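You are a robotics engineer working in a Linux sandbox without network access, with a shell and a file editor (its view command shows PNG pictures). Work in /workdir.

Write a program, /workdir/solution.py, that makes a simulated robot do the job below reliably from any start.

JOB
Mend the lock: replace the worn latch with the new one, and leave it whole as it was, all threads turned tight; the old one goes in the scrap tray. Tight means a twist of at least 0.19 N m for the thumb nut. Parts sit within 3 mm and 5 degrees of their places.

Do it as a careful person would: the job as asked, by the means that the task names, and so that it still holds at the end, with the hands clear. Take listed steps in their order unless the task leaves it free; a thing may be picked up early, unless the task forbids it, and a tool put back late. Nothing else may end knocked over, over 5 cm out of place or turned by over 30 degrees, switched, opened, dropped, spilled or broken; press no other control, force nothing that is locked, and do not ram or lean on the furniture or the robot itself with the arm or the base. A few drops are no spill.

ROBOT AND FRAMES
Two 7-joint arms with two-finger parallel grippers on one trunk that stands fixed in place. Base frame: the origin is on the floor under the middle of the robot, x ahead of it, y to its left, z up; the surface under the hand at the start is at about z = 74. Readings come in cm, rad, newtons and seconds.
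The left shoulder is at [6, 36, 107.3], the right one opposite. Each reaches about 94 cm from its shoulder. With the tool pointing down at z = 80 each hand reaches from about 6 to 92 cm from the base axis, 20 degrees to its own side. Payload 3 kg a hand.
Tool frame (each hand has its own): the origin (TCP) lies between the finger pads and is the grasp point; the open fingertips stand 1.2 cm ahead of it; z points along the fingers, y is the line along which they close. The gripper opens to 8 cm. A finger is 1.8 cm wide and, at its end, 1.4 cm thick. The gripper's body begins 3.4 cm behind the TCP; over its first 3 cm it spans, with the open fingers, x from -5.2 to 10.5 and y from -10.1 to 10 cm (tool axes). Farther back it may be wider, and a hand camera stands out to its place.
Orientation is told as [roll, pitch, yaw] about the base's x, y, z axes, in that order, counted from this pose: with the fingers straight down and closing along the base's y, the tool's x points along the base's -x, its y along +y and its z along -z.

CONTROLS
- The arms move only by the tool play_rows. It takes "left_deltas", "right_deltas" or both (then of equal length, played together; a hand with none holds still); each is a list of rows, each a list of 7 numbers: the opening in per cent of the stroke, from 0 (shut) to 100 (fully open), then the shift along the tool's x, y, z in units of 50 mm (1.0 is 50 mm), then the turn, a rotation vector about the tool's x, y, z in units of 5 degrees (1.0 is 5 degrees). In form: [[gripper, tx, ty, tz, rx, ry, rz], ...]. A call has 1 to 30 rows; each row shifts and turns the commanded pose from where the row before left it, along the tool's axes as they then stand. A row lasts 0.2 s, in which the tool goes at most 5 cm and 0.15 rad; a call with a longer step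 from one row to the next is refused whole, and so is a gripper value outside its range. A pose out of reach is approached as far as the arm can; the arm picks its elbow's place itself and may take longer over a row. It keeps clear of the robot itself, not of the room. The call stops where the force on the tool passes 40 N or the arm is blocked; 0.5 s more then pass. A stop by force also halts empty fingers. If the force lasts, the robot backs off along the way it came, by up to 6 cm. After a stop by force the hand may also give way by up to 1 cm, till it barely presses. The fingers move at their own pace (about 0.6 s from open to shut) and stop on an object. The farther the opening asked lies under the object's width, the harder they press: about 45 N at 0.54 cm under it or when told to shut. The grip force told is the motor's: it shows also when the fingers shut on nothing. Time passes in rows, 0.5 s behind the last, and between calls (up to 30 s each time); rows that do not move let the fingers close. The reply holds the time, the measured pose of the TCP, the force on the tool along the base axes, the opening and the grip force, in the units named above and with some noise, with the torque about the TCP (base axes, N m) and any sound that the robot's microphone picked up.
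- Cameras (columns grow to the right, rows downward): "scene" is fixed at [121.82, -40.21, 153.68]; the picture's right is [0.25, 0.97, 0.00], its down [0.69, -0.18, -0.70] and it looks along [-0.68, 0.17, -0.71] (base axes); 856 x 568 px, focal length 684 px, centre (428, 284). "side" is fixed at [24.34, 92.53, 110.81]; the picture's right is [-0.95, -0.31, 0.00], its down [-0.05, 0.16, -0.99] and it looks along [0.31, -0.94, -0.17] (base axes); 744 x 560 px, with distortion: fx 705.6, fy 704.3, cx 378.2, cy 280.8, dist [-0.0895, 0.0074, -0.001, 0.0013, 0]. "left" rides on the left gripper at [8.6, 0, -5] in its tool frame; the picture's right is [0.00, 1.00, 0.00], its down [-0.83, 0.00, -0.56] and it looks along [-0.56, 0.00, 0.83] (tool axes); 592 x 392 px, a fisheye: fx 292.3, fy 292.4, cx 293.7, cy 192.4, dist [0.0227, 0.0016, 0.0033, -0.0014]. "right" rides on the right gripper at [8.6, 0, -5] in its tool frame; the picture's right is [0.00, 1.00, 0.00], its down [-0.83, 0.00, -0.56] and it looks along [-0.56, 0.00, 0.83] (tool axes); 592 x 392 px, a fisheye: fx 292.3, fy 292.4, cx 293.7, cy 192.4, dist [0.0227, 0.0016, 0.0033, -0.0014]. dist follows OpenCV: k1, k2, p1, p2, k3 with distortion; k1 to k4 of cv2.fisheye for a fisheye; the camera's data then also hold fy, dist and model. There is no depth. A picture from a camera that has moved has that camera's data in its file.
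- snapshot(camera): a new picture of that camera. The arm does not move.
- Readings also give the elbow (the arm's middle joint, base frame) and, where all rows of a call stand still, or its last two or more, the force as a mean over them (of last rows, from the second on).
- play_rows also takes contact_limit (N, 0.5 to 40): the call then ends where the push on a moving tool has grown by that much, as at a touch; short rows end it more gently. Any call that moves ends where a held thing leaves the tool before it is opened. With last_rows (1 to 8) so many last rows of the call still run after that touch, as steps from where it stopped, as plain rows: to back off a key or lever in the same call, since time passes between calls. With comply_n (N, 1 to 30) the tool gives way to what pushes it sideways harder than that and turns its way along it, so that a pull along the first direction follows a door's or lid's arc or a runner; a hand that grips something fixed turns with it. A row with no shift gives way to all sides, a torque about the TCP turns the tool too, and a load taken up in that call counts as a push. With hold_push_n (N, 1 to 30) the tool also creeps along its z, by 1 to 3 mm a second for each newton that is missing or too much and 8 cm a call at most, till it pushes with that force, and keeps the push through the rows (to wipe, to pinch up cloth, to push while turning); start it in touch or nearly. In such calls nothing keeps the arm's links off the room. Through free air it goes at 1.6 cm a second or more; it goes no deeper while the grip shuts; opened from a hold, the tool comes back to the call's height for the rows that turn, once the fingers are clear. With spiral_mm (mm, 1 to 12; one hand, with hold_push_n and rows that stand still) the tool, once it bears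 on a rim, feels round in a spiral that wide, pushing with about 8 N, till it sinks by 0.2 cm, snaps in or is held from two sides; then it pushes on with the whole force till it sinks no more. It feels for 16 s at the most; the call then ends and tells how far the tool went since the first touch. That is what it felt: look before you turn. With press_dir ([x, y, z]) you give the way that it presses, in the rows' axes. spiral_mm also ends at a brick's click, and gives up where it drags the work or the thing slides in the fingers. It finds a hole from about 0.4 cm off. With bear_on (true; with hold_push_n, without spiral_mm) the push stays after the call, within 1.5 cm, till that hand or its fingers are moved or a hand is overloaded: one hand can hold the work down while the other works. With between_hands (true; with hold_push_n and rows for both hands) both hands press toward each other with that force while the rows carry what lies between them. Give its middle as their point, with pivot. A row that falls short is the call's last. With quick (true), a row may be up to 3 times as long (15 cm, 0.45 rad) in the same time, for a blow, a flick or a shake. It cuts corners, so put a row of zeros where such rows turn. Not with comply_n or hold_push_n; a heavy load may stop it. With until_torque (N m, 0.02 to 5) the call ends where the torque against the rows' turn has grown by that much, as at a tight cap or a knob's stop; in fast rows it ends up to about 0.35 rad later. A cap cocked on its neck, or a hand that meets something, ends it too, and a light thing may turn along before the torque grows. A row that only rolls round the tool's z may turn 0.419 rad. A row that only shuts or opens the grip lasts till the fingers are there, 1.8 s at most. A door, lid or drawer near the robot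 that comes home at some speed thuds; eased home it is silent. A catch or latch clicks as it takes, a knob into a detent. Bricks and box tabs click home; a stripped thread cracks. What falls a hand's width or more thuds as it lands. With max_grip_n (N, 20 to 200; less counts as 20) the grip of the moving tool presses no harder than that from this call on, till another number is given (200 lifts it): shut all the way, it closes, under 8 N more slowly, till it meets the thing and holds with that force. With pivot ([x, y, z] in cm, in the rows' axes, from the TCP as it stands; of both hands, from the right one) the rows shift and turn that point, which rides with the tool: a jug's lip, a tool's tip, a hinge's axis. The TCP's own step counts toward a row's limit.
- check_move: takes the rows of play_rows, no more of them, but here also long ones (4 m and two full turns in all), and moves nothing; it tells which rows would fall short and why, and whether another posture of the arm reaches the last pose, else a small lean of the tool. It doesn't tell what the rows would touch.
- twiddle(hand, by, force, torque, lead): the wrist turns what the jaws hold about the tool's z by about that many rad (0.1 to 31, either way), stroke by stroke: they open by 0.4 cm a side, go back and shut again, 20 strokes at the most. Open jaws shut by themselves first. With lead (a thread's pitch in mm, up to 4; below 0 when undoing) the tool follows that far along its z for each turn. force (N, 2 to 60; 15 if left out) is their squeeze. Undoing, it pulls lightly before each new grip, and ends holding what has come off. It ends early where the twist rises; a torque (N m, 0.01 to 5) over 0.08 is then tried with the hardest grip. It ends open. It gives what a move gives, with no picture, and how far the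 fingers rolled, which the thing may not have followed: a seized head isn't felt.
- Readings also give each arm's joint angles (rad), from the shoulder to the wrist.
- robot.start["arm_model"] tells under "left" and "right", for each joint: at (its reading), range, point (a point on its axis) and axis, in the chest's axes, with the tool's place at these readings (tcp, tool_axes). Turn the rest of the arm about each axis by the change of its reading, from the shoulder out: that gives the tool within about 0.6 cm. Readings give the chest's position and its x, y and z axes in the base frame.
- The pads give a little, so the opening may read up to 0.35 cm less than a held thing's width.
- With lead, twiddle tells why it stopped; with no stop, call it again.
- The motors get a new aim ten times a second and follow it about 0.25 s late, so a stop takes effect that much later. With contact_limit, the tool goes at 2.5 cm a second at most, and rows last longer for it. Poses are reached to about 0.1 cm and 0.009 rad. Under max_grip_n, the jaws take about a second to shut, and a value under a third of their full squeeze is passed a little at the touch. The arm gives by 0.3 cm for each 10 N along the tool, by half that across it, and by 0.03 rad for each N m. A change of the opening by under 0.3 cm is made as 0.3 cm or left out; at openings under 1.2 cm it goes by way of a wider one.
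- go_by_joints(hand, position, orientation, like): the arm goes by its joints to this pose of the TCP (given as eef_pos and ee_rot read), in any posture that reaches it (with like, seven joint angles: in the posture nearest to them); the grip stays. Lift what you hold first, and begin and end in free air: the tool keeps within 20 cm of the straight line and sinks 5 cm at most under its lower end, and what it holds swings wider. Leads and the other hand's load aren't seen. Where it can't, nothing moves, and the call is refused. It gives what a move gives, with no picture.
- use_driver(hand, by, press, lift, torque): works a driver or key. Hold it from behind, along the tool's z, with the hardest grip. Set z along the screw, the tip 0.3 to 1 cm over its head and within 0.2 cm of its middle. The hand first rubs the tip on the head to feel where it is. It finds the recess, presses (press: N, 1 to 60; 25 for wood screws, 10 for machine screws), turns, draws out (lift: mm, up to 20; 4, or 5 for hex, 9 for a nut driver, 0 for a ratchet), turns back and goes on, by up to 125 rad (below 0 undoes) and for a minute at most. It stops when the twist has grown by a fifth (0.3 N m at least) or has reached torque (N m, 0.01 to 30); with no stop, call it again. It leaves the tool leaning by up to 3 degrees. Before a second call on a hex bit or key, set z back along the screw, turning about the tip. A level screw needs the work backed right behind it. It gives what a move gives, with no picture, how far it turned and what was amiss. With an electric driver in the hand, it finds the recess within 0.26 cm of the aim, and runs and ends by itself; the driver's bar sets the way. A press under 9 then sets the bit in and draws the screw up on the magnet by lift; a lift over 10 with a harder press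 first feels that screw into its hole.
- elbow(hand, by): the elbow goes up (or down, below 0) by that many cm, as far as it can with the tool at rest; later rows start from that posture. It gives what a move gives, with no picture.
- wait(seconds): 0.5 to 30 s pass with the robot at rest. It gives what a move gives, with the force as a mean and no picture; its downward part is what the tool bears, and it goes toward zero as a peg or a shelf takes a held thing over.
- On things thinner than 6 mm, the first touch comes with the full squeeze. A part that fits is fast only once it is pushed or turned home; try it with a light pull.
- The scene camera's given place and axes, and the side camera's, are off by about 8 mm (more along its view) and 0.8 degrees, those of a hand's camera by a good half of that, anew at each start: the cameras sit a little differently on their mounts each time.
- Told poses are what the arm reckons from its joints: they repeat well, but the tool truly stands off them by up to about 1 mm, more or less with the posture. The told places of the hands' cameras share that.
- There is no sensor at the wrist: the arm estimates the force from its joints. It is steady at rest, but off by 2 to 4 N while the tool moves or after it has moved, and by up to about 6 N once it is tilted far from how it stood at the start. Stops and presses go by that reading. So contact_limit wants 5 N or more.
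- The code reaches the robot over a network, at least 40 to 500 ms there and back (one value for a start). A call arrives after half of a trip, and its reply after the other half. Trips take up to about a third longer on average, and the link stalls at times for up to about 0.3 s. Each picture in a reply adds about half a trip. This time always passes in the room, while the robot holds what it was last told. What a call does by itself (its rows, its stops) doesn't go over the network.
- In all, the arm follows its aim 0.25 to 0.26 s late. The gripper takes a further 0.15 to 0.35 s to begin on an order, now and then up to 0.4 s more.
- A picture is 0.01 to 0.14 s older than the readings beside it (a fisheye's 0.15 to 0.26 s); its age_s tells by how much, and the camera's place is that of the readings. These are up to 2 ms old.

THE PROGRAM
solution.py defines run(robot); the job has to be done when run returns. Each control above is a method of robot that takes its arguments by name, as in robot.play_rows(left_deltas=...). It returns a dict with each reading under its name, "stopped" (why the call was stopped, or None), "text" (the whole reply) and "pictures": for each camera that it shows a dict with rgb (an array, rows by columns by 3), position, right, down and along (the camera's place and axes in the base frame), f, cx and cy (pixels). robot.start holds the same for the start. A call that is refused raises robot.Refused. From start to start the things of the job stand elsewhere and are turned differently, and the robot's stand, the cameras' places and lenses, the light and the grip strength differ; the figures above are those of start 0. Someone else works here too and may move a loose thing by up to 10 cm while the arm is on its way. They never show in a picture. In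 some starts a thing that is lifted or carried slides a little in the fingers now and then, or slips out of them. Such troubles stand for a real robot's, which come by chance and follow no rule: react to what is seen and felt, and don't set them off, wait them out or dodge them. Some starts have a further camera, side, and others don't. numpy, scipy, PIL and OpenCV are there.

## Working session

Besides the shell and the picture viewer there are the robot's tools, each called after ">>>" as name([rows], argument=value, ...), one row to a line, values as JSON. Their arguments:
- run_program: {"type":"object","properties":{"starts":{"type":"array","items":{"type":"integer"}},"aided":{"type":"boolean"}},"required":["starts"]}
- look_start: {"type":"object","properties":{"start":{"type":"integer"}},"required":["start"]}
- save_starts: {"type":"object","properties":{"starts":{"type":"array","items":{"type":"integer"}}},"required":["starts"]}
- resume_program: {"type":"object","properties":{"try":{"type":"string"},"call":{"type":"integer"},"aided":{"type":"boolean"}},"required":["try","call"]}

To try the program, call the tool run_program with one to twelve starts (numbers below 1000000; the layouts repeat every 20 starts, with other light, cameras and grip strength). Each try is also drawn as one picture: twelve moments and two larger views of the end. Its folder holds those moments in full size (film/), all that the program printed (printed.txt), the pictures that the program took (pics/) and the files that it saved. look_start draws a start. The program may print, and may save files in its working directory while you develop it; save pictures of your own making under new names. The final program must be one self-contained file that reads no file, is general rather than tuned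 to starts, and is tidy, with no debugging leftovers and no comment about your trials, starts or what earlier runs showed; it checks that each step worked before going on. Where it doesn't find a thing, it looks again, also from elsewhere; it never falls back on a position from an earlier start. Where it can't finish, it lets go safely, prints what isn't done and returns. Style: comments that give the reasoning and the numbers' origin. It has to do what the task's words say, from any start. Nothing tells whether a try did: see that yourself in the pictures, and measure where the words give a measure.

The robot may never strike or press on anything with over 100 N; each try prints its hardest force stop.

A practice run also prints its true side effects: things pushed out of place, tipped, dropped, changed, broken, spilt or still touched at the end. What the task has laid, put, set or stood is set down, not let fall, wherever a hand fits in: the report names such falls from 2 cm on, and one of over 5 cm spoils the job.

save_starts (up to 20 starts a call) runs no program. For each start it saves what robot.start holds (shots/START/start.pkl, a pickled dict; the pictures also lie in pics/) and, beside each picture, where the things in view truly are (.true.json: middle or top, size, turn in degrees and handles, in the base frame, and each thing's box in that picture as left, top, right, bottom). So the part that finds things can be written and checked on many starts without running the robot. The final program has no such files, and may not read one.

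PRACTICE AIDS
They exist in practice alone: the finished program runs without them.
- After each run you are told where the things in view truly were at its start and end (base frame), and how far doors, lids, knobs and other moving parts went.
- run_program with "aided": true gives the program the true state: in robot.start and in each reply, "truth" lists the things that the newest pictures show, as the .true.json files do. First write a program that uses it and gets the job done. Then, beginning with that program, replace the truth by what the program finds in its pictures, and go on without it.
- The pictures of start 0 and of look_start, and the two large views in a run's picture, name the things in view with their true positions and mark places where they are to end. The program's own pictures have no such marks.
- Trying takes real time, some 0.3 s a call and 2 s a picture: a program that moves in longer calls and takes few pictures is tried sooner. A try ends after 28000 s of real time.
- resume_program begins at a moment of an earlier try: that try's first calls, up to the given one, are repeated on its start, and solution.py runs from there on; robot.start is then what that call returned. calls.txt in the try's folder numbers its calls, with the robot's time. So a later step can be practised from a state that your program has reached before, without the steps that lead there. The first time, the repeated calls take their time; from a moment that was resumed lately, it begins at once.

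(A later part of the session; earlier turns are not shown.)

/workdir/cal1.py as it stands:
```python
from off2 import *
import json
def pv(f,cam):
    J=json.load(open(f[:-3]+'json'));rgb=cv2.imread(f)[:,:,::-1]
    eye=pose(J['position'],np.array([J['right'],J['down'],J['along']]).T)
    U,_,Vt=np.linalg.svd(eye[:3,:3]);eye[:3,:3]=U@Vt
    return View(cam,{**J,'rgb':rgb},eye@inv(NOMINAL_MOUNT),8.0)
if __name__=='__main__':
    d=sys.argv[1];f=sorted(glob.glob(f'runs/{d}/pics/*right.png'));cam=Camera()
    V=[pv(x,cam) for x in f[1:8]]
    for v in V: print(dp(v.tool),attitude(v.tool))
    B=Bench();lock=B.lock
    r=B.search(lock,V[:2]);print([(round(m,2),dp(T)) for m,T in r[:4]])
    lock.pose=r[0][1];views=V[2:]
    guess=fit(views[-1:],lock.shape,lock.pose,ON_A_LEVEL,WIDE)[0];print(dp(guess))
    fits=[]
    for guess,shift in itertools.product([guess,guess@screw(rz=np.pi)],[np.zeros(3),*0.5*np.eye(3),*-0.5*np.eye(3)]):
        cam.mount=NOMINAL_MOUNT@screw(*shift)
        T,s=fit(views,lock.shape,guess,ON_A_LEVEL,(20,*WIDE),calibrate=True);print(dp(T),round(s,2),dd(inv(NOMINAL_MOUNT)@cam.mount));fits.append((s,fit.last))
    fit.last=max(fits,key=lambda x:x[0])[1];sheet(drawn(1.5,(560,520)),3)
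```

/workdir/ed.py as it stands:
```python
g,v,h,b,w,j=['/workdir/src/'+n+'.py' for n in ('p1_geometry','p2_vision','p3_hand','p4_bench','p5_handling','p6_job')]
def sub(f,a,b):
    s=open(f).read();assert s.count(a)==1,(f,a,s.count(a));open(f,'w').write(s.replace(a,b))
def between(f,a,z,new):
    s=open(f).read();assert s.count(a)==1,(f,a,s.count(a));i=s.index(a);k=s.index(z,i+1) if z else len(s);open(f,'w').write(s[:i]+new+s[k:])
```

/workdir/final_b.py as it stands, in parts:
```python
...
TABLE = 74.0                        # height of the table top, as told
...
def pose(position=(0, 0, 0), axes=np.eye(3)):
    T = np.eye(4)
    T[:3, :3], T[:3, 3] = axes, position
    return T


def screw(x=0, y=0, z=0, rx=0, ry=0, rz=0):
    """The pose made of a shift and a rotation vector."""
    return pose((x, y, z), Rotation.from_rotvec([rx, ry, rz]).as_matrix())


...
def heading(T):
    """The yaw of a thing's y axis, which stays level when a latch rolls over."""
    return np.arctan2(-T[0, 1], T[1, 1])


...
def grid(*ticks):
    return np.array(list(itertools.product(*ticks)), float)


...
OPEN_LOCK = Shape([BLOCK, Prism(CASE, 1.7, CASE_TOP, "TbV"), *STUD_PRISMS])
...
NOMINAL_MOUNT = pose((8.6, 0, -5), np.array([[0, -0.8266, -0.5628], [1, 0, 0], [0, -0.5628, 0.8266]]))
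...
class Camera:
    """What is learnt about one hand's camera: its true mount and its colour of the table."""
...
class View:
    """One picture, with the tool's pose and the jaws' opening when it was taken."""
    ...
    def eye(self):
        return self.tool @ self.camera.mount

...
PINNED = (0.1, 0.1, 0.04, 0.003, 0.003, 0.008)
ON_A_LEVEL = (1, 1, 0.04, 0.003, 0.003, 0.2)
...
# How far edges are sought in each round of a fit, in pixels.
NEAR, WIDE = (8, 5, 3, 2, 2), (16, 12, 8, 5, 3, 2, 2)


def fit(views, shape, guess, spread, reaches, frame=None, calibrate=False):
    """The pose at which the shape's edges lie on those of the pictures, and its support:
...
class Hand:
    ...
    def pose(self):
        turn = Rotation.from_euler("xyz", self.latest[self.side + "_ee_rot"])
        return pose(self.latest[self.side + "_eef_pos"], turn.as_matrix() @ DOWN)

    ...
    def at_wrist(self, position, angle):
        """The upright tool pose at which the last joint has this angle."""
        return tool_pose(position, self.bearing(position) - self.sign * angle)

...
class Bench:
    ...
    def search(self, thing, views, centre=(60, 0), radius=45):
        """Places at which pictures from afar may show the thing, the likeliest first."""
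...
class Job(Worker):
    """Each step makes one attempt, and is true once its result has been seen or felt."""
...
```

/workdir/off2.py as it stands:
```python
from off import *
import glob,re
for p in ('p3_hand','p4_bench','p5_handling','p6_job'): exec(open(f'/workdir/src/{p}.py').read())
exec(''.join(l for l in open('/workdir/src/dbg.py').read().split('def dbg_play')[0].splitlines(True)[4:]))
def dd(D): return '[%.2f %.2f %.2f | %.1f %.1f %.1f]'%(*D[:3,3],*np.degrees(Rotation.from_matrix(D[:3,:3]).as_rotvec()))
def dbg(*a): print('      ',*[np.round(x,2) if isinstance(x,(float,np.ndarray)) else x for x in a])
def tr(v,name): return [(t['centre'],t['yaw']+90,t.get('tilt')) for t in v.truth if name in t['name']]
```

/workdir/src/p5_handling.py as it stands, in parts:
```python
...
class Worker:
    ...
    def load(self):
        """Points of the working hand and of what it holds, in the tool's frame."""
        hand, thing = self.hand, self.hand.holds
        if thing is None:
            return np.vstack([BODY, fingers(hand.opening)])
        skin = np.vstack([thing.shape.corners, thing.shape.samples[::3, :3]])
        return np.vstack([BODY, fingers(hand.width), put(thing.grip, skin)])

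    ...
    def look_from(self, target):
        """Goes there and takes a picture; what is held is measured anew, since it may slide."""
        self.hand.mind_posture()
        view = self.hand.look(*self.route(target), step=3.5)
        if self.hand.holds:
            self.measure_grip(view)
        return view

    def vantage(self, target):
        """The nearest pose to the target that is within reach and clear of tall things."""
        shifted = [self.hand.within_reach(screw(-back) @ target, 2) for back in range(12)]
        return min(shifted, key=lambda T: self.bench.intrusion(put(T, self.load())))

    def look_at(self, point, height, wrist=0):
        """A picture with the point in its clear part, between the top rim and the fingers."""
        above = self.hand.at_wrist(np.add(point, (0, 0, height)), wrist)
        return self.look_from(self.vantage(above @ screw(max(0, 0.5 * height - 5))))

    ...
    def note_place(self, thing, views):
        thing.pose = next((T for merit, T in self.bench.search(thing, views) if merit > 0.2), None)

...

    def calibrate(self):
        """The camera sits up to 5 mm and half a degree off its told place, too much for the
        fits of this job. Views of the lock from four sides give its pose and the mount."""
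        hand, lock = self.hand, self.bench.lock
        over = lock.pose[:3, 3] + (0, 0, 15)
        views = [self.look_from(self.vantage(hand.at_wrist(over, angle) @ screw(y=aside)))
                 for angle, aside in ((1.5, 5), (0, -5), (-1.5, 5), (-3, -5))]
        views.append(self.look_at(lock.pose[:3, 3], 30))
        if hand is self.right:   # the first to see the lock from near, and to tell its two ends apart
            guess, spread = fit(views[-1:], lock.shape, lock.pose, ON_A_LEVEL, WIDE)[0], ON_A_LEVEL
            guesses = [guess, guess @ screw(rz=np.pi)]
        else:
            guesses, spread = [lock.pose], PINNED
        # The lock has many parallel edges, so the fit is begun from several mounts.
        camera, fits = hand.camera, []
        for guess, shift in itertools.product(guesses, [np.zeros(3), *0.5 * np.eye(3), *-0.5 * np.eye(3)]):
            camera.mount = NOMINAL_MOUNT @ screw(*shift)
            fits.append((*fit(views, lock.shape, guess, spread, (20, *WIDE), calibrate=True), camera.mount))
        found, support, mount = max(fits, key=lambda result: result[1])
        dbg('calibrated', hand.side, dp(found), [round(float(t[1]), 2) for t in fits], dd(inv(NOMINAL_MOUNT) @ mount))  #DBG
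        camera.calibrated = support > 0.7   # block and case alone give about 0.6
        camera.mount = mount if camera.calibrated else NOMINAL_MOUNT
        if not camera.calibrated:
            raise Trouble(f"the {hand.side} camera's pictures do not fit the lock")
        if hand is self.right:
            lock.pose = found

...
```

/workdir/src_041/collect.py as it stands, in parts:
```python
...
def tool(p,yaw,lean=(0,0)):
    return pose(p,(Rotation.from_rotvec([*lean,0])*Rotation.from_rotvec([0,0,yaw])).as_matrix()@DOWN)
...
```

```bash
cd /workdir && cat > cal2.py <<'EOF'
from cal1 import *
import os
def old(B,cam,views,M0):
    lock=B.lock
    guess=fit(views[-1:],lock.shape,lock.pose,ON_A_LEVEL,WIDE)[0];fits=[]
    for guess,shift in itertools.product([guess,guess@screw(rz=np.pi)],[np.zeros(3),*0.5*np.eye(3),*-0.5*np.eye(3)]):
        cam.mount=M0@screw(*shift)
        fits.append((*fit(views,lock.shape,guess,ON_A_LEVEL,(20,*WIDE),calibrate=True),cam.mount))
    return max(fits,key=lambda r:r[1]),fits
def new(B,cam,views,M0):
    lock=B.lock;cam.mount=M0
    seen=[max((fit([view],lock.shape,screw(x,y)@lock.pose,ON_A_LEVEL,(20,*WIDE)) for x,y in grid((-1.2,0,1.2),(-1.2,0,1.2))),key=lambda r:r[1])[0] for view in views]
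    A=np.vstack([np.c_[np.eye(2),-view.tool[:2,:2]] for view in views])
    x,y,dx,dy=np.linalg.lstsq(A,np.concatenate([T[:2,3] for T in seen]),rcond=None)[0]
    guess=screw(x,y,TABLE,rz=heading(seen[-1]));fits=[]
    for guess,shift in itertools.product([guess,guess@screw(rz=np.pi)],[np.zeros(3),*0.5*np.eye(3),*-0.5*np.eye(3)]):
        cam.mount=screw(dx,dy)@M0@screw(*shift)
        fits.append((*fit(views,lock.shape,guess,ON_A_LEVEL,(20,*WIDE),calibrate=True),cam.mount))
    return max(fits,key=lambda r:r[1]),fits
def case(d,R,sig):
    f=sorted(glob.glob(f'{d}/pics/*right.png'));cam=Camera()
    V=[pv(x,cam) for x in f[1:8]]
    M0=NOMINAL_MOUNT@screw(*R.normal(0,sig,3),*R.normal(0,sig*0.015,3));cam.mount=M0
    B=Bench();r=[T for m,T in B.search(B.lock,V[:2]) if m>0.2]
    if not r: return print(d,'no lock')
    B.lock.pose=r[0];out=[]
    for F in METHODS:
        cam.mount=M0;t=time.time();(T,s,M),fits=F(B,cam,V[2:],M0);out.append('%.2f n=%d %.0fs'%(s,sum(q[1]>s-.03 for q in fits),time.time()-t))
    print(d[5:],*out,dp(T),dd(inv(M0)@M),flush=True)
METHODS=[old,new]
if __name__=='__main__':
    R=np.random.default_rng(int(sys.argv[1]));sig=float(sys.argv[2])
    for d in sys.argv[3:]: case(d,R,sig)
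EOF
export OMP_NUM_THREADS=1; python3 cal2.py 0 0 runs/042_start218; (python3 cal2.py 1 0.4 runs/041_* > c1.txt &  python3 cal2.py 2 0.4 runs/042_* > c2.txt; wait); cat c1.txt c2.txt
```

```text
042_start218 0.55 n=6 7s 0.90 n=7 11s (59.05 -11.12 74.00 y0.1 t0.1) [0.79 -0.53 -0.42 | 0.2 0.4 0.2]
041_start200 0.93 n=7 8s 0.93 n=7 12s (64.03 -20.89 74.00 y-0.0 t0.0) [-0.19 0.18 -0.76 | 0.2 -0.0 -0.4]
041_start201 0.90 n=7 9s 0.90 n=7 13s (58.91 -11.00 74.00 y0.1 t0.0) [-0.03 -0.25 -0.53 | -0.7 0.0 -0.6]
041_start202 0.88 n=6 8s 0.87 n=7 13s (58.98 -11.06 74.00 y0.1 t0.1) [0.66 -0.06 0.06 | -0.8 0.1 -0.2]
041_start203 0.90 n=7 8s 0.90 n=7 12s (64.02 -6.04 74.00 y-0.0 t0.1) [0.41 -0.04 0.30 | -0.8 -0.2 -0.3]
041_start204 0.52 n=7 8s 0.87 n=7 12s (59.04 -10.98 74.00 y-0.0 t0.0) [1.10 1.22 0.07 | 0.8 -0.1 -0.1]
041_start205 0.53 n=2 8s 0.88 n=7 12s (64.07 -16.01 74.00 y-0.1 t0.0) [-0.83 0.63 0.41 | -1.1 -0.1 -0.2]
041_start206 0.90 n=1 8s 0.90 n=7 12s (63.91 -11.06 74.00 y0.0 t0.1) [0.68 0.96 0.16 | -0.2 0.3 -0.0]
041_start207 0.90 n=7 8s 0.90 n=7 13s (64.04 -15.99 74.00 y-0.0 t0.0) [0.05 0.60 0.21 | -0.1 0.2 0.2]
041_start208 0.94 n=6 9s 0.94 n=7 13s (59.05 -10.98 74.00 y0.1 t0.1) [-0.16 -0.68 -0.02 | 0.2 -0.0 -0.2]
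041_start209 0.91 n=6 8s 0.91 n=7 13s (63.97 -15.93 74.00 y0.1 t0.1) [-0.33 0.40 0.11 | -0.7 0.3 0.5]
041_start210 0.89 n=7 9s 0.89 n=7 14s (59.09 -6.01 74.00 y0.1 t0.1) [-0.25 0.13 0.35 | 0.2 0.0 0.1]
041_start211 0.93 n=7 8s 0.93 n=7 13s (63.90 -6.00 74.01 y0.1 t0.1) [0.46 -0.19 1.58 | 0.1 -0.4 -0.1]
042_start1234 0.92 n=7 8s 0.92 n=7 13s (69.00 -11.08 74.00 y0.0 t0.1) [-0.11 0.21 -0.19 | 0.6 -0.3 -0.2]
042_start212 0.91 n=7 8s 0.91 n=7 12s (59.02 -15.91 74.00 y0.2 t0.1) [0.04 -0.05 0.05 | 0.3 -0.3 0.2]
042_start213 0.92 n=7 8s 0.92 n=7 13s (59.08 -10.89 74.00 y0.1 t0.0) [-0.37 -0.04 -0.78 | -0.1 0.3 0.2]
042_start214 0.88 n=6 8s 0.88 n=7 12s (68.97 -11.00 74.00 y0.1 t0.2) [-0.28 0.38 0.04 | -0.7 0.2 -0.0]
042_start215 0.56 n=1 8s 0.92 n=6 12s (58.89 -16.01 74.00 y0.1 t0.2) [0.99 -0.10 -0.99 | 0.1 1.0 0.5]
042_start216 0.91 n=7 8s 0.91 n=7 12s (58.93 -10.97 74.00 y-0.1 t0.1) [-0.69 0.02 -0.48 | -0.2 0.2 -0.2]
042_start217 0.91 n=7 8s 0.91 n=7 12s (59.03 -11.04 74.00 y-0.1 t0.0) [0.25 -0.42 -0.51 | 0.1 -0.1 -0.5]
042_start218 0.74 n=1 8s 0.90 n=7 12s (59.05 -11.12 74.00 y0.1 t0.1) [1.09 -0.10 -0.20 | -0.1 0.5 -0.2]
042_start219 0.91 n=5 8s 0.91 n=7 12s (59.09 -11.00 74.00 y0.0 t0.1) [0.75 0.09 -1.33 | 0.2 0.2 -0.3]
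042_start43210 0.87 n=7 8s 0.87 n=7 13s (59.03 -6.07 74.00 y-0.0 t0.1) [-0.10 -0.31 -0.99 | -0.3 -0.1 0.1]
042_start5679 0.92 n=7 8s 0.92 n=7 13s (58.97 -11.05 74.00 y0.1 t0.1) [-0.31 0.19 0.22 | 0.2 0.0 0.3]
042_start777003 0.90 n=1 9s 0.90 n=7 13s (64.02 -5.95 74.00 y0.0 t0.0) [0.50 0.94 0.03 | -0.3 -0.2 -0.4]
```

```bash
cd /workdir && cat > e1.py <<'EOF'
from ed import *
between(w,"    def calibrate(self):","        found, support, mount = max(fits",'''    def rough_mount(self, views):
        """The lock's pose and the camera's mount, to a few mm. Each view alone puts the lock off
        by the mount's shift, which turns with the tool and so can be told from the lock's place."""
        lock = self.bench.lock
        guesses = [screw(*shift) @ lock.pose for shift in grid((-1.2, 0, 1.2), (-1.2, 0, 1.2))]
        seen = [max((fit([view], lock.shape, guess, ON_A_LEVEL, WIDEST) for guess in guesses),
                    key=lambda result: result[1])[0] for view in views]
        equations = np.vstack([np.c_[np.eye(2), -view.tool[:2, :2]] for view in views])
        x, y, *shift = np.linalg.lstsq(equations, np.concatenate([T[:2, 3] for T in seen]), rcond=None)[0]
        return screw(x, y, TABLE, rz=heading(seen[-1])), screw(*shift) @ NOMINAL_MOUNT

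    def calibrate(self):
        """The camera sits some 5 mm and half a degree off its told place, too much for the
        fits of this job. Views of the lock from four sides give its pose and the mount."""
        hand, camera, lock = self.hand, self.hand.camera, self.bench.lock
        over = lock.pose[:3, 3] + (0, 0, 15)
        views = [self.look_from(self.vantage(hand.at_wrist(over, angle) @ screw(y=aside)))
                 for angle, aside in ((1.5, 5), (0, -5), (-1.5, 5), (-3, -5))]
        views.append(self.look_at(lock.pose[:3, 3], 30))
        guess, rough = self.rough_mount(views)
        if hand is self.right:   # the first to see the lock from near, and to tell its two ends apart
            guesses, spread = [guess, guess @ screw(rz=np.pi)], ON_A_LEVEL
        else:
            guesses, spread = [lock.pose], PINNED
        # The lock has many parallel edges, so the fit is begun from several mounts.
        fits = []
        for guess, shift in itertools.product(guesses, [np.zeros(3), *0.5 * np.eye(3), *-0.5 * np.eye(3)]):
            camera.mount = rough @ screw(*shift)
            fits.append((*fit(views, lock.shape, guess, spread, WIDEST, calibrate=True), camera.mount))
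''')
sub(v,'''NEAR, WIDE = (8, 5, 3, 2, 2), (16, 12, 8, 5, 3, 2, 2)
''','''NEAR = (8, 5, 3, 2, 2)
WIDE = (16, 12, *NEAR)
WIDEST = (20, *WIDE)
''')
EOF
python3 e1.py; cat > cal3.py <<'EOF'
from cal1 import *
import re
M00=NOMINAL_MOUNT
class Rb:
    start=pickle.load(open(glob.glob('shots/*/start.pkl')[0],'rb'))
def pv2(f,cam):
    J=json.load(open(f[:-3]+'json'));rgb=cv2.imread(f)[:,:,::-1]
    eye=pose(J['position'],np.array([J['right'],J['down'],J['along']]).T)
    U,_,Vt=np.linalg.svd(eye[:3,:3]);eye[:3,:3]=U@Vt
    return View(cam,{**J,'rgb':rgb},eye@inv(M00),8.0)
def dbg(*a):
    if a[0]=='calibrated': print('  ',*a,flush=True)
R=np.random.default_rng(int(sys.argv[1]));sig=float(sys.argv[2])
for d in sys.argv[3:]:
    if len(glob.glob(f'{d}/pics/*left.png'))<8 or '218' in d: continue
    print(d);J=Job(Rb)
    for h in (J.right,J.left):
        f=sorted(glob.glob(f'{d}/pics/*{h.side}.png'))
        NOMINAL_MOUNT=M00@screw(*R.normal(0,sig,3),*R.normal(0,sig*.015,3));h.camera.mount=NOMINAL_MOUNT
        V=[pv2(x,h.camera) for x in f[1:8]];J.hand=h
        if h is J.right: J.note_place(J.bench.lock,V[:2])
        else: J.bench.lock.shape=OPEN_LOCK
        it=iter(V[2:]);J.look_from=lambda T:next(it);J.vantage=lambda T:T
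        try:J.calibrate()
        except Trouble as e: print('FAIL',e)
EOF
export OMP_NUM_THREADS=1; (python3 cal3.py 1 0.4 runs/041_* runs/039_* > c1.txt &  python3 cal3.py 2 0.4 runs/042_* runs/040_* > c2.txt; wait); cat c1.txt c2.txt | grep -v right | cut -c1-160; cat c1.txt c2.txt | grep right | cut -c55-100 | head -40
```

```text
runs/041_start201
       calibrated left (58.95 -10.97 74.00 y0.0 t0.1) [0.86, 0.86, 0.86, 0.86, 0.86, 0.86, 0.86] [0.09 0.30 0.02 | 0.3 -0.4 0.4]
runs/041_start202
       calibrated left (59.04 -11.04 74.00 y0.0 t0.0) [0.86, 0.86, 0.86, 0.86, 0.86, 0.86, 0.86] [-0.51 -0.45 0.09 | -0.1 0.9 -0.8]
runs/041_start203
       calibrated left (63.99 -6.01 74.00 y0.1 t0.1) [0.46, 0.9, 0.47, 0.47, 0.47, 0.9, 0.56] [-0.69 0.19 0.29 | -0.0 0.4 -0.5]
runs/041_start204
       calibrated left (58.99 -10.99 74.00 y0.1 t0.0) [0.8, 0.8, 0.8, 0.8, 0.8, 0.8, 0.8] [0.31 0.68 -0.88 | -0.5 0.2 -0.3]
runs/041_start206
       calibrated left (63.95 -11.07 74.00 y-0.1 t0.0) [0.89, 0.89, 0.89, 0.89, 0.89, 0.89, 0.89] [-0.03 0.09 0.05 | -0.1 0.1 -0.3]
runs/041_start210
       calibrated left (58.96 -5.96 74.00 y0.1 t0.1) [0.88, 0.88, 0.88, 0.88, 0.88, 0.88, 0.88] [0.54 0.14 -0.23 | 0.0 -0.3 -0.2]
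runs/041_start211
       calibrated left (63.96 -6.06 74.00 y0.1 t0.1) [0.93, 0.93, 0.93, 0.93, 0.93, 0.93, 0.93] [-0.07 0.04 0.05 | -0.0 0.4 -0.1]
runs/039_start184
       calibrated left (59.00 -11.09 74.00 y0.0 t0.1) [0.89, 0.89, 0.89, 0.89, 0.89, 0.89, 0.89] [-0.32 -0.35 -0.43 | 0.0 0.4 0.1]
runs/039_start186
       calibrated left (64.05 -11.00 74.00 y0.1 t0.0) [0.87, 0.87, 0.87, 0.87, 0.87, 0.87, 0.87] [0.43 -0.50 -0.46 | -0.4 -0.0 -0.3]
runs/039_start194
       calibrated left (68.96 -11.00 74.00 y-0.1 t0.1) [0.9, 0.9, 0.9, 0.9, 0.9, 0.9, 0.9] [0.42 -0.22 0.71 | -0.2 0.4 -0.1]
runs/039_start199
       calibrated left (59.08 -10.99 73.99 y0.1 t0.1) [0.83, 0.83, 0.83, 0.83, 0.83, 0.83, 0.83] [-0.14 0.23 -0.88 | 0.3 -0.1 0.2]
runs/039_start41
       calibrated left (58.99 -10.99 74.00 y-0.1 t0.0) [0.86, 0.86, 0.86, 0.86, 0.86, 0.86, 0.86] [0.40 -0.47 -0.30 | 0.5 -0.5 -0.1]
runs/042_start1234
       calibrated left (69.07 -11.01 74.00 y0.1 t0.1) [0.85, 0.85, 0.85, 0.85, 0.85, 0.85, 0.85] [0.15 -0.26 -0.49 | 0.4 0.4 0.7]
runs/042_start212
       calibrated left (59.01 -15.99 74.00 y0.0 t0.1) [0.8, 0.8, 0.8, 0.8, 0.8, 0.8, 0.8] [0.28 0.01 -0.73 | -0.4 -0.1 -0.6]
runs/042_start214
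       calibrated left (68.94 -11.07 74.00 y0.1 t0.2) [0.88, 0.88, 0.88, 0.88, 0.88, 0.88, 0.88] [0.25 -0.09 -0.50 | 0.0 -0.3 -0.2]
runs/042_start215
       calibrated left (58.98 -16.03 74.00 y0.2 t0.2) [0.86, 0.86, 0.86, 0.86, 0.86, 0.86, 0.87] [-0.20 -0.22 0.26 | -0.2 0.7 0.0]
runs/042_start216
       calibrated left (58.95 -11.05 74.00 y-0.1 t0.1) [0.83, 0.83, 0.83, 0.83, 0.83, 0.83, 0.83] [0.30 0.11 0.33 | 0.1 -0.2 0.3]
runs/042_start217
       calibrated left (59.01 -11.08 74.00 y-0.1 t0.0) [0.78, 0.77, 0.78, 0.77, 0.78, 0.78, 0.77] [0.15 0.18 0.46 | -0.0 -0.0 0.1]
runs/042_start219
       calibrated left (59.06 -11.01 73.99 y0.1 t0.1) [0.91, 0.91, 0.91, 0.91, 0.91, 0.91, 0.91] [0.19 0.06 -0.18 | 0.2 0.3 -0.1]
runs/042_start43210
       calibrated left (58.95 -6.06 74.00 y-0.1 t0.1) [0.86, 0.86, 0.86, 0.86, 0.86, 0.86, 0.86] [0.19 0.41 0.58 | -0.4 -0.4 -0.7]
runs/042_start5679
       calibrated left (58.97 -11.02 74.00 y-0.1 t0.1) [0.83, 0.83, 0.83, 0.83, 0.83, 0.83, 0.83] [-0.23 0.14 0.06 | -0.6 -0.5 -0.0]
runs/042_start777003
       calibrated left (64.00 -6.03 74.01 y-0.0 t0.0) [0.88, 0.88, 0.88, 0.88, 0.88, 0.88, 0.88] [-0.38 0.07 1.48 | -0.2 -0.1 -0.0]
runs/040_start190
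       calibrated left (59.02 -6.05 74.00 y-0.0 t0.0) [0.89, 0.89, 0.89, 0.89, 0.89, 0.89, 0.89] [0.17 0.27 -0.10 | -0.2 0.1 -0.0]
runs/040_start191
       calibrated left (64.01 -6.03 74.00 y0.0 t0.1) [0.85, 0.85, 0.85, 0.85, 0.85, 0.85, 0.85] [0.25 -0.33 -0.03 | -0.2 -0.2 -0.4]
runs/040_start192
       calibrated left (59.03 -16.04 74.01 y0.0 t0.0) [0.9, 0.9, 0.9, 0.9, 0.9, 0.9, 0.9] [0.29 -0.41 1.07 | -0.2 -0.4 -0.1]
 [0.9, 0.9, 0.9, 0.9, 0.9, 0.9, 0.9, 0.63, 0.6
 [0.87, 0.87, 0.87, 0.87, 0.87, 0.87, 0.87, 0.
 [0.9, 0.9, 0.9, 0.9, 0.9, 0.9, 0.9, 0.61, 0.6
) [0.87, 0.87, 0.88, 0.87, 0.87, 0.87, 0.87, 0
 [0.9, 0.9, 0.9, 0.9, 0.9, 0.9, 0.9, 0.59, 0.5
[0.89, 0.89, 0.89, 0.89, 0.89, 0.89, 0.89, 0.5
[0.93, 0.93, 0.93, 0.93, 0.93, 0.93, 0.93, 0.6
) [0.89, 0.89, 0.89, 0.89, 0.89, 0.89, 0.89, 0
 [0.89, 0.89, 0.89, 0.89, 0.89, 0.89, 0.89, 0.
) [0.86, 0.86, 0.86, 0.86, 0.86, 0.86, 0.86, 0
 [0.88, 0.88, 0.88, 0.88, 0.88, 0.88, 0.88, 0.
) [0.9, 0.9, 0.9, 0.9, 0.9, 0.9, 0.9, 0.61, 0.
 [0.92, 0.92, 0.92, 0.92, 0.92, 0.92, 0.92, 0.
 [0.91, 0.91, 0.91, 0.91, 0.91, 0.91, 0.91, 0.
 [0.88, 0.88, 0.88, 0.88, 0.88, 0.53, 0.88, 0.
 [0.92, 0.92, 0.92, 0.92, 0.92, 0.92, 0.92, 0.
) [0.91, 0.91, 0.91, 0.91, 0.91, 0.27, 0.91, 0
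) [0.91, 0.91, 0.91, 0.91, 0.91, 0.91, 0.91, 0
 [0.91, 0.91, 0.91, 0.91, 0.91, 0.91, 0.91, 0.
 [0.87, 0.87, 0.87, 0.87, 0.87, 0.87, 0.87, 0.
 [0.92, 0.92, 0.92, 0.92, 0.92, 0.92, 0.92, 0.
[0.9, 0.9, 0.9, 0.9, 0.9, 0.9, 0.9, 0.61, 0.61
[0.94, 0.94, 0.94, 0.94, 0.94, 0.94, 0.94, 0.6
[0.93, 0.93, 0.93, 0.93, 0.93, 0.93, 0.93, 0.6
) [0.89, 0.89, 0.88, 0.89, 0.88, 0.89, 0.88, 0
```

```bash
cd /workdir && python3 - <<'EOF'
import glob,re
D={'left':[],'right':[]}
for f in glob.glob('runs/0[234]*/log.txt'):
    for l in open(f):
        m=re.search(r'calibrated (\w+) \(.*?\) (\[.*?\])',l)
        if m:
            v=eval(m[2]);b=max(v);D[m[1]].append((b,max([x for x in v if x<b-.04] or [0])))
for k,v in D.items(): print(k,len(v),sorted(a for a,b in v)[:12],sorted(b for a,b in v)[-12:])
EOF
grep -n -B12 -A3 -i "refus" runs/042_start1234/calls.txt | head -30; cat runs/042_start1234/printed.txt; ls runs/042_start1234 runs/042_start1234/pics | tr '\n' ' ' | cut -c1-1500
```

```text
left 82 [0.55, 0.56, 0.77, 0.79, 0.79, 0.79, 0.81, 0.81, 0.82, 0.82, 0.82, 0.83] [0, 0, 0, 0, 0, 0, 0, 0, 0, 0, 0, 0]
right 113 [0.62, 0.84, 0.84, 0.84, 0.84, 0.85, 0.85, 0.86, 0.86, 0.86, 0.87, 0.87] [0.64, 0.64, 0.64, 0.64, 0.65, 0.66, 0.67, 0.69, 0.7, 0.73, 0.76, 0.79]
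Trouble: the thumb nut slipped out of the fingers.
Trouble: the robot refused a move (row 1 steps farther than a row can; nothing moved).
The lock is mended.
runs/042_start1234: calls.txt film film.png pics printed.txt solution.py  runs/042_start1234/pics: 000_left.json 000_left.png 000_right.json 000_right.png 000_scene.json 000_scene.png 000_side.json 000_side.png 003_left.json 003_left.png 006_left.json 006_left.png 010_right.json 010_right.png 012_right.json 012_right.png 015_right.json 015_right.png 017_right.json 017_right.png 020_right.json 020_right.png 022_right.json 022_right.png 025_right.json 025_right.png 028_right.json 028_right.png 030_right.json 030_right.png 033_right.json 033_right.png 128_right.json 128_right.png 137_right.json 137_right.png 139_right.json 139_right.png 141_right.json 141_right.png 144_right.json 144_right.png 146_right.json 146_right.png 223_right.json 223_right.png 232_right.json 232_right.png 234_right.json 234_right.png 236_right.json 236_right.png 238_right.json 238_right.png 241_right.json 241_right.png 243_right.json 243_right.png 246_right.json 246_right.png 257_right.json 257_right.png 267_right.json 267_right.png 269_right.json 269_right.png 271_right.json 271_right.png 273_right.json 273_right.png 275_right.json 275_right.png 277_right.json 277_right.png 281_left.json 281_left.png 284_left.json 284_left.png 286_left.json 286_left.png 288_left.json 288_left.png 290_left.json 290_left.png 293_left.json 293_left.png 302_left.json 302_left.png 313_left.json 313_left.png 315_left.json 315_left.png 317_left.json 317_left.png 319_left.json 319_left.png 324_right.json 324_right.png 326_right.
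```

```bash
cd /workdir && ls && wc -l src/*.py && diff -rq src src_041; ls runs | tail -30
```

```text
base.py
build.py
c1.txt
c2.txt
cal1.py
cal2.py
cal3.py
cam.py
dims.py
e1.py
e2.py
e3.py
e4.py
e5.py
e6.py
e7.py
e8.py
e9.py
ed.py
eng.py
ev.py
final_a.py
final_b.py
geo1.py
geo2.py
geo3.py
gr.py
gr2.py
lg.sh
mont.py
off.py
off2.py
pics
runs
sh.py
shots
solution.py
src
src_017
src_022
src_026
src_030
src_038
src_041
st1.py
st2.py
st3.py
start0
t1.py
t10.py
t11.py
t12.py
t13.py
t14.py
t15.py
t16.py
t17.py
t18.py
t19.py
t2.py
t20.py
t21.py
t22.py
t3.py
t4.py
t5.py
t6.py
t7.py
t8.py
t9.py
tab.py
v
x_drop.py
x_nut.py
x_slip.py
x_slip2.py
x_topple.py
x_torque.py
x_unw.py
   68 src/collect.py
   26 src/dbg.py
   14 src/p0_doc.py
  290 src/p1_geometry.py
  215 src/p2_vision.py
  227 src/p3_hand.py
  248 src/p4_bench.py
  410 src/p5_handling.py
  408 src/p6_job.py
 1906 total
Files src/p2_vision.py and src_041/p2_vision.py differ
Files src/p5_handling.py and src_041/p5_handling.py differ
040_start187
040_start188
040_start189
040_start190
040_start191
040_start192
041_start200
041_start201
041_start202
041_start203
041_start204
041_start205
041_start206
041_start207
041_start208
041_start209
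041_start210
041_start211
042_start1234
042_start212
042_start213
042_start214
042_start215
042_start216
042_start217
042_start218
042_start219
042_start43210
042_start5679
042_start777003
```

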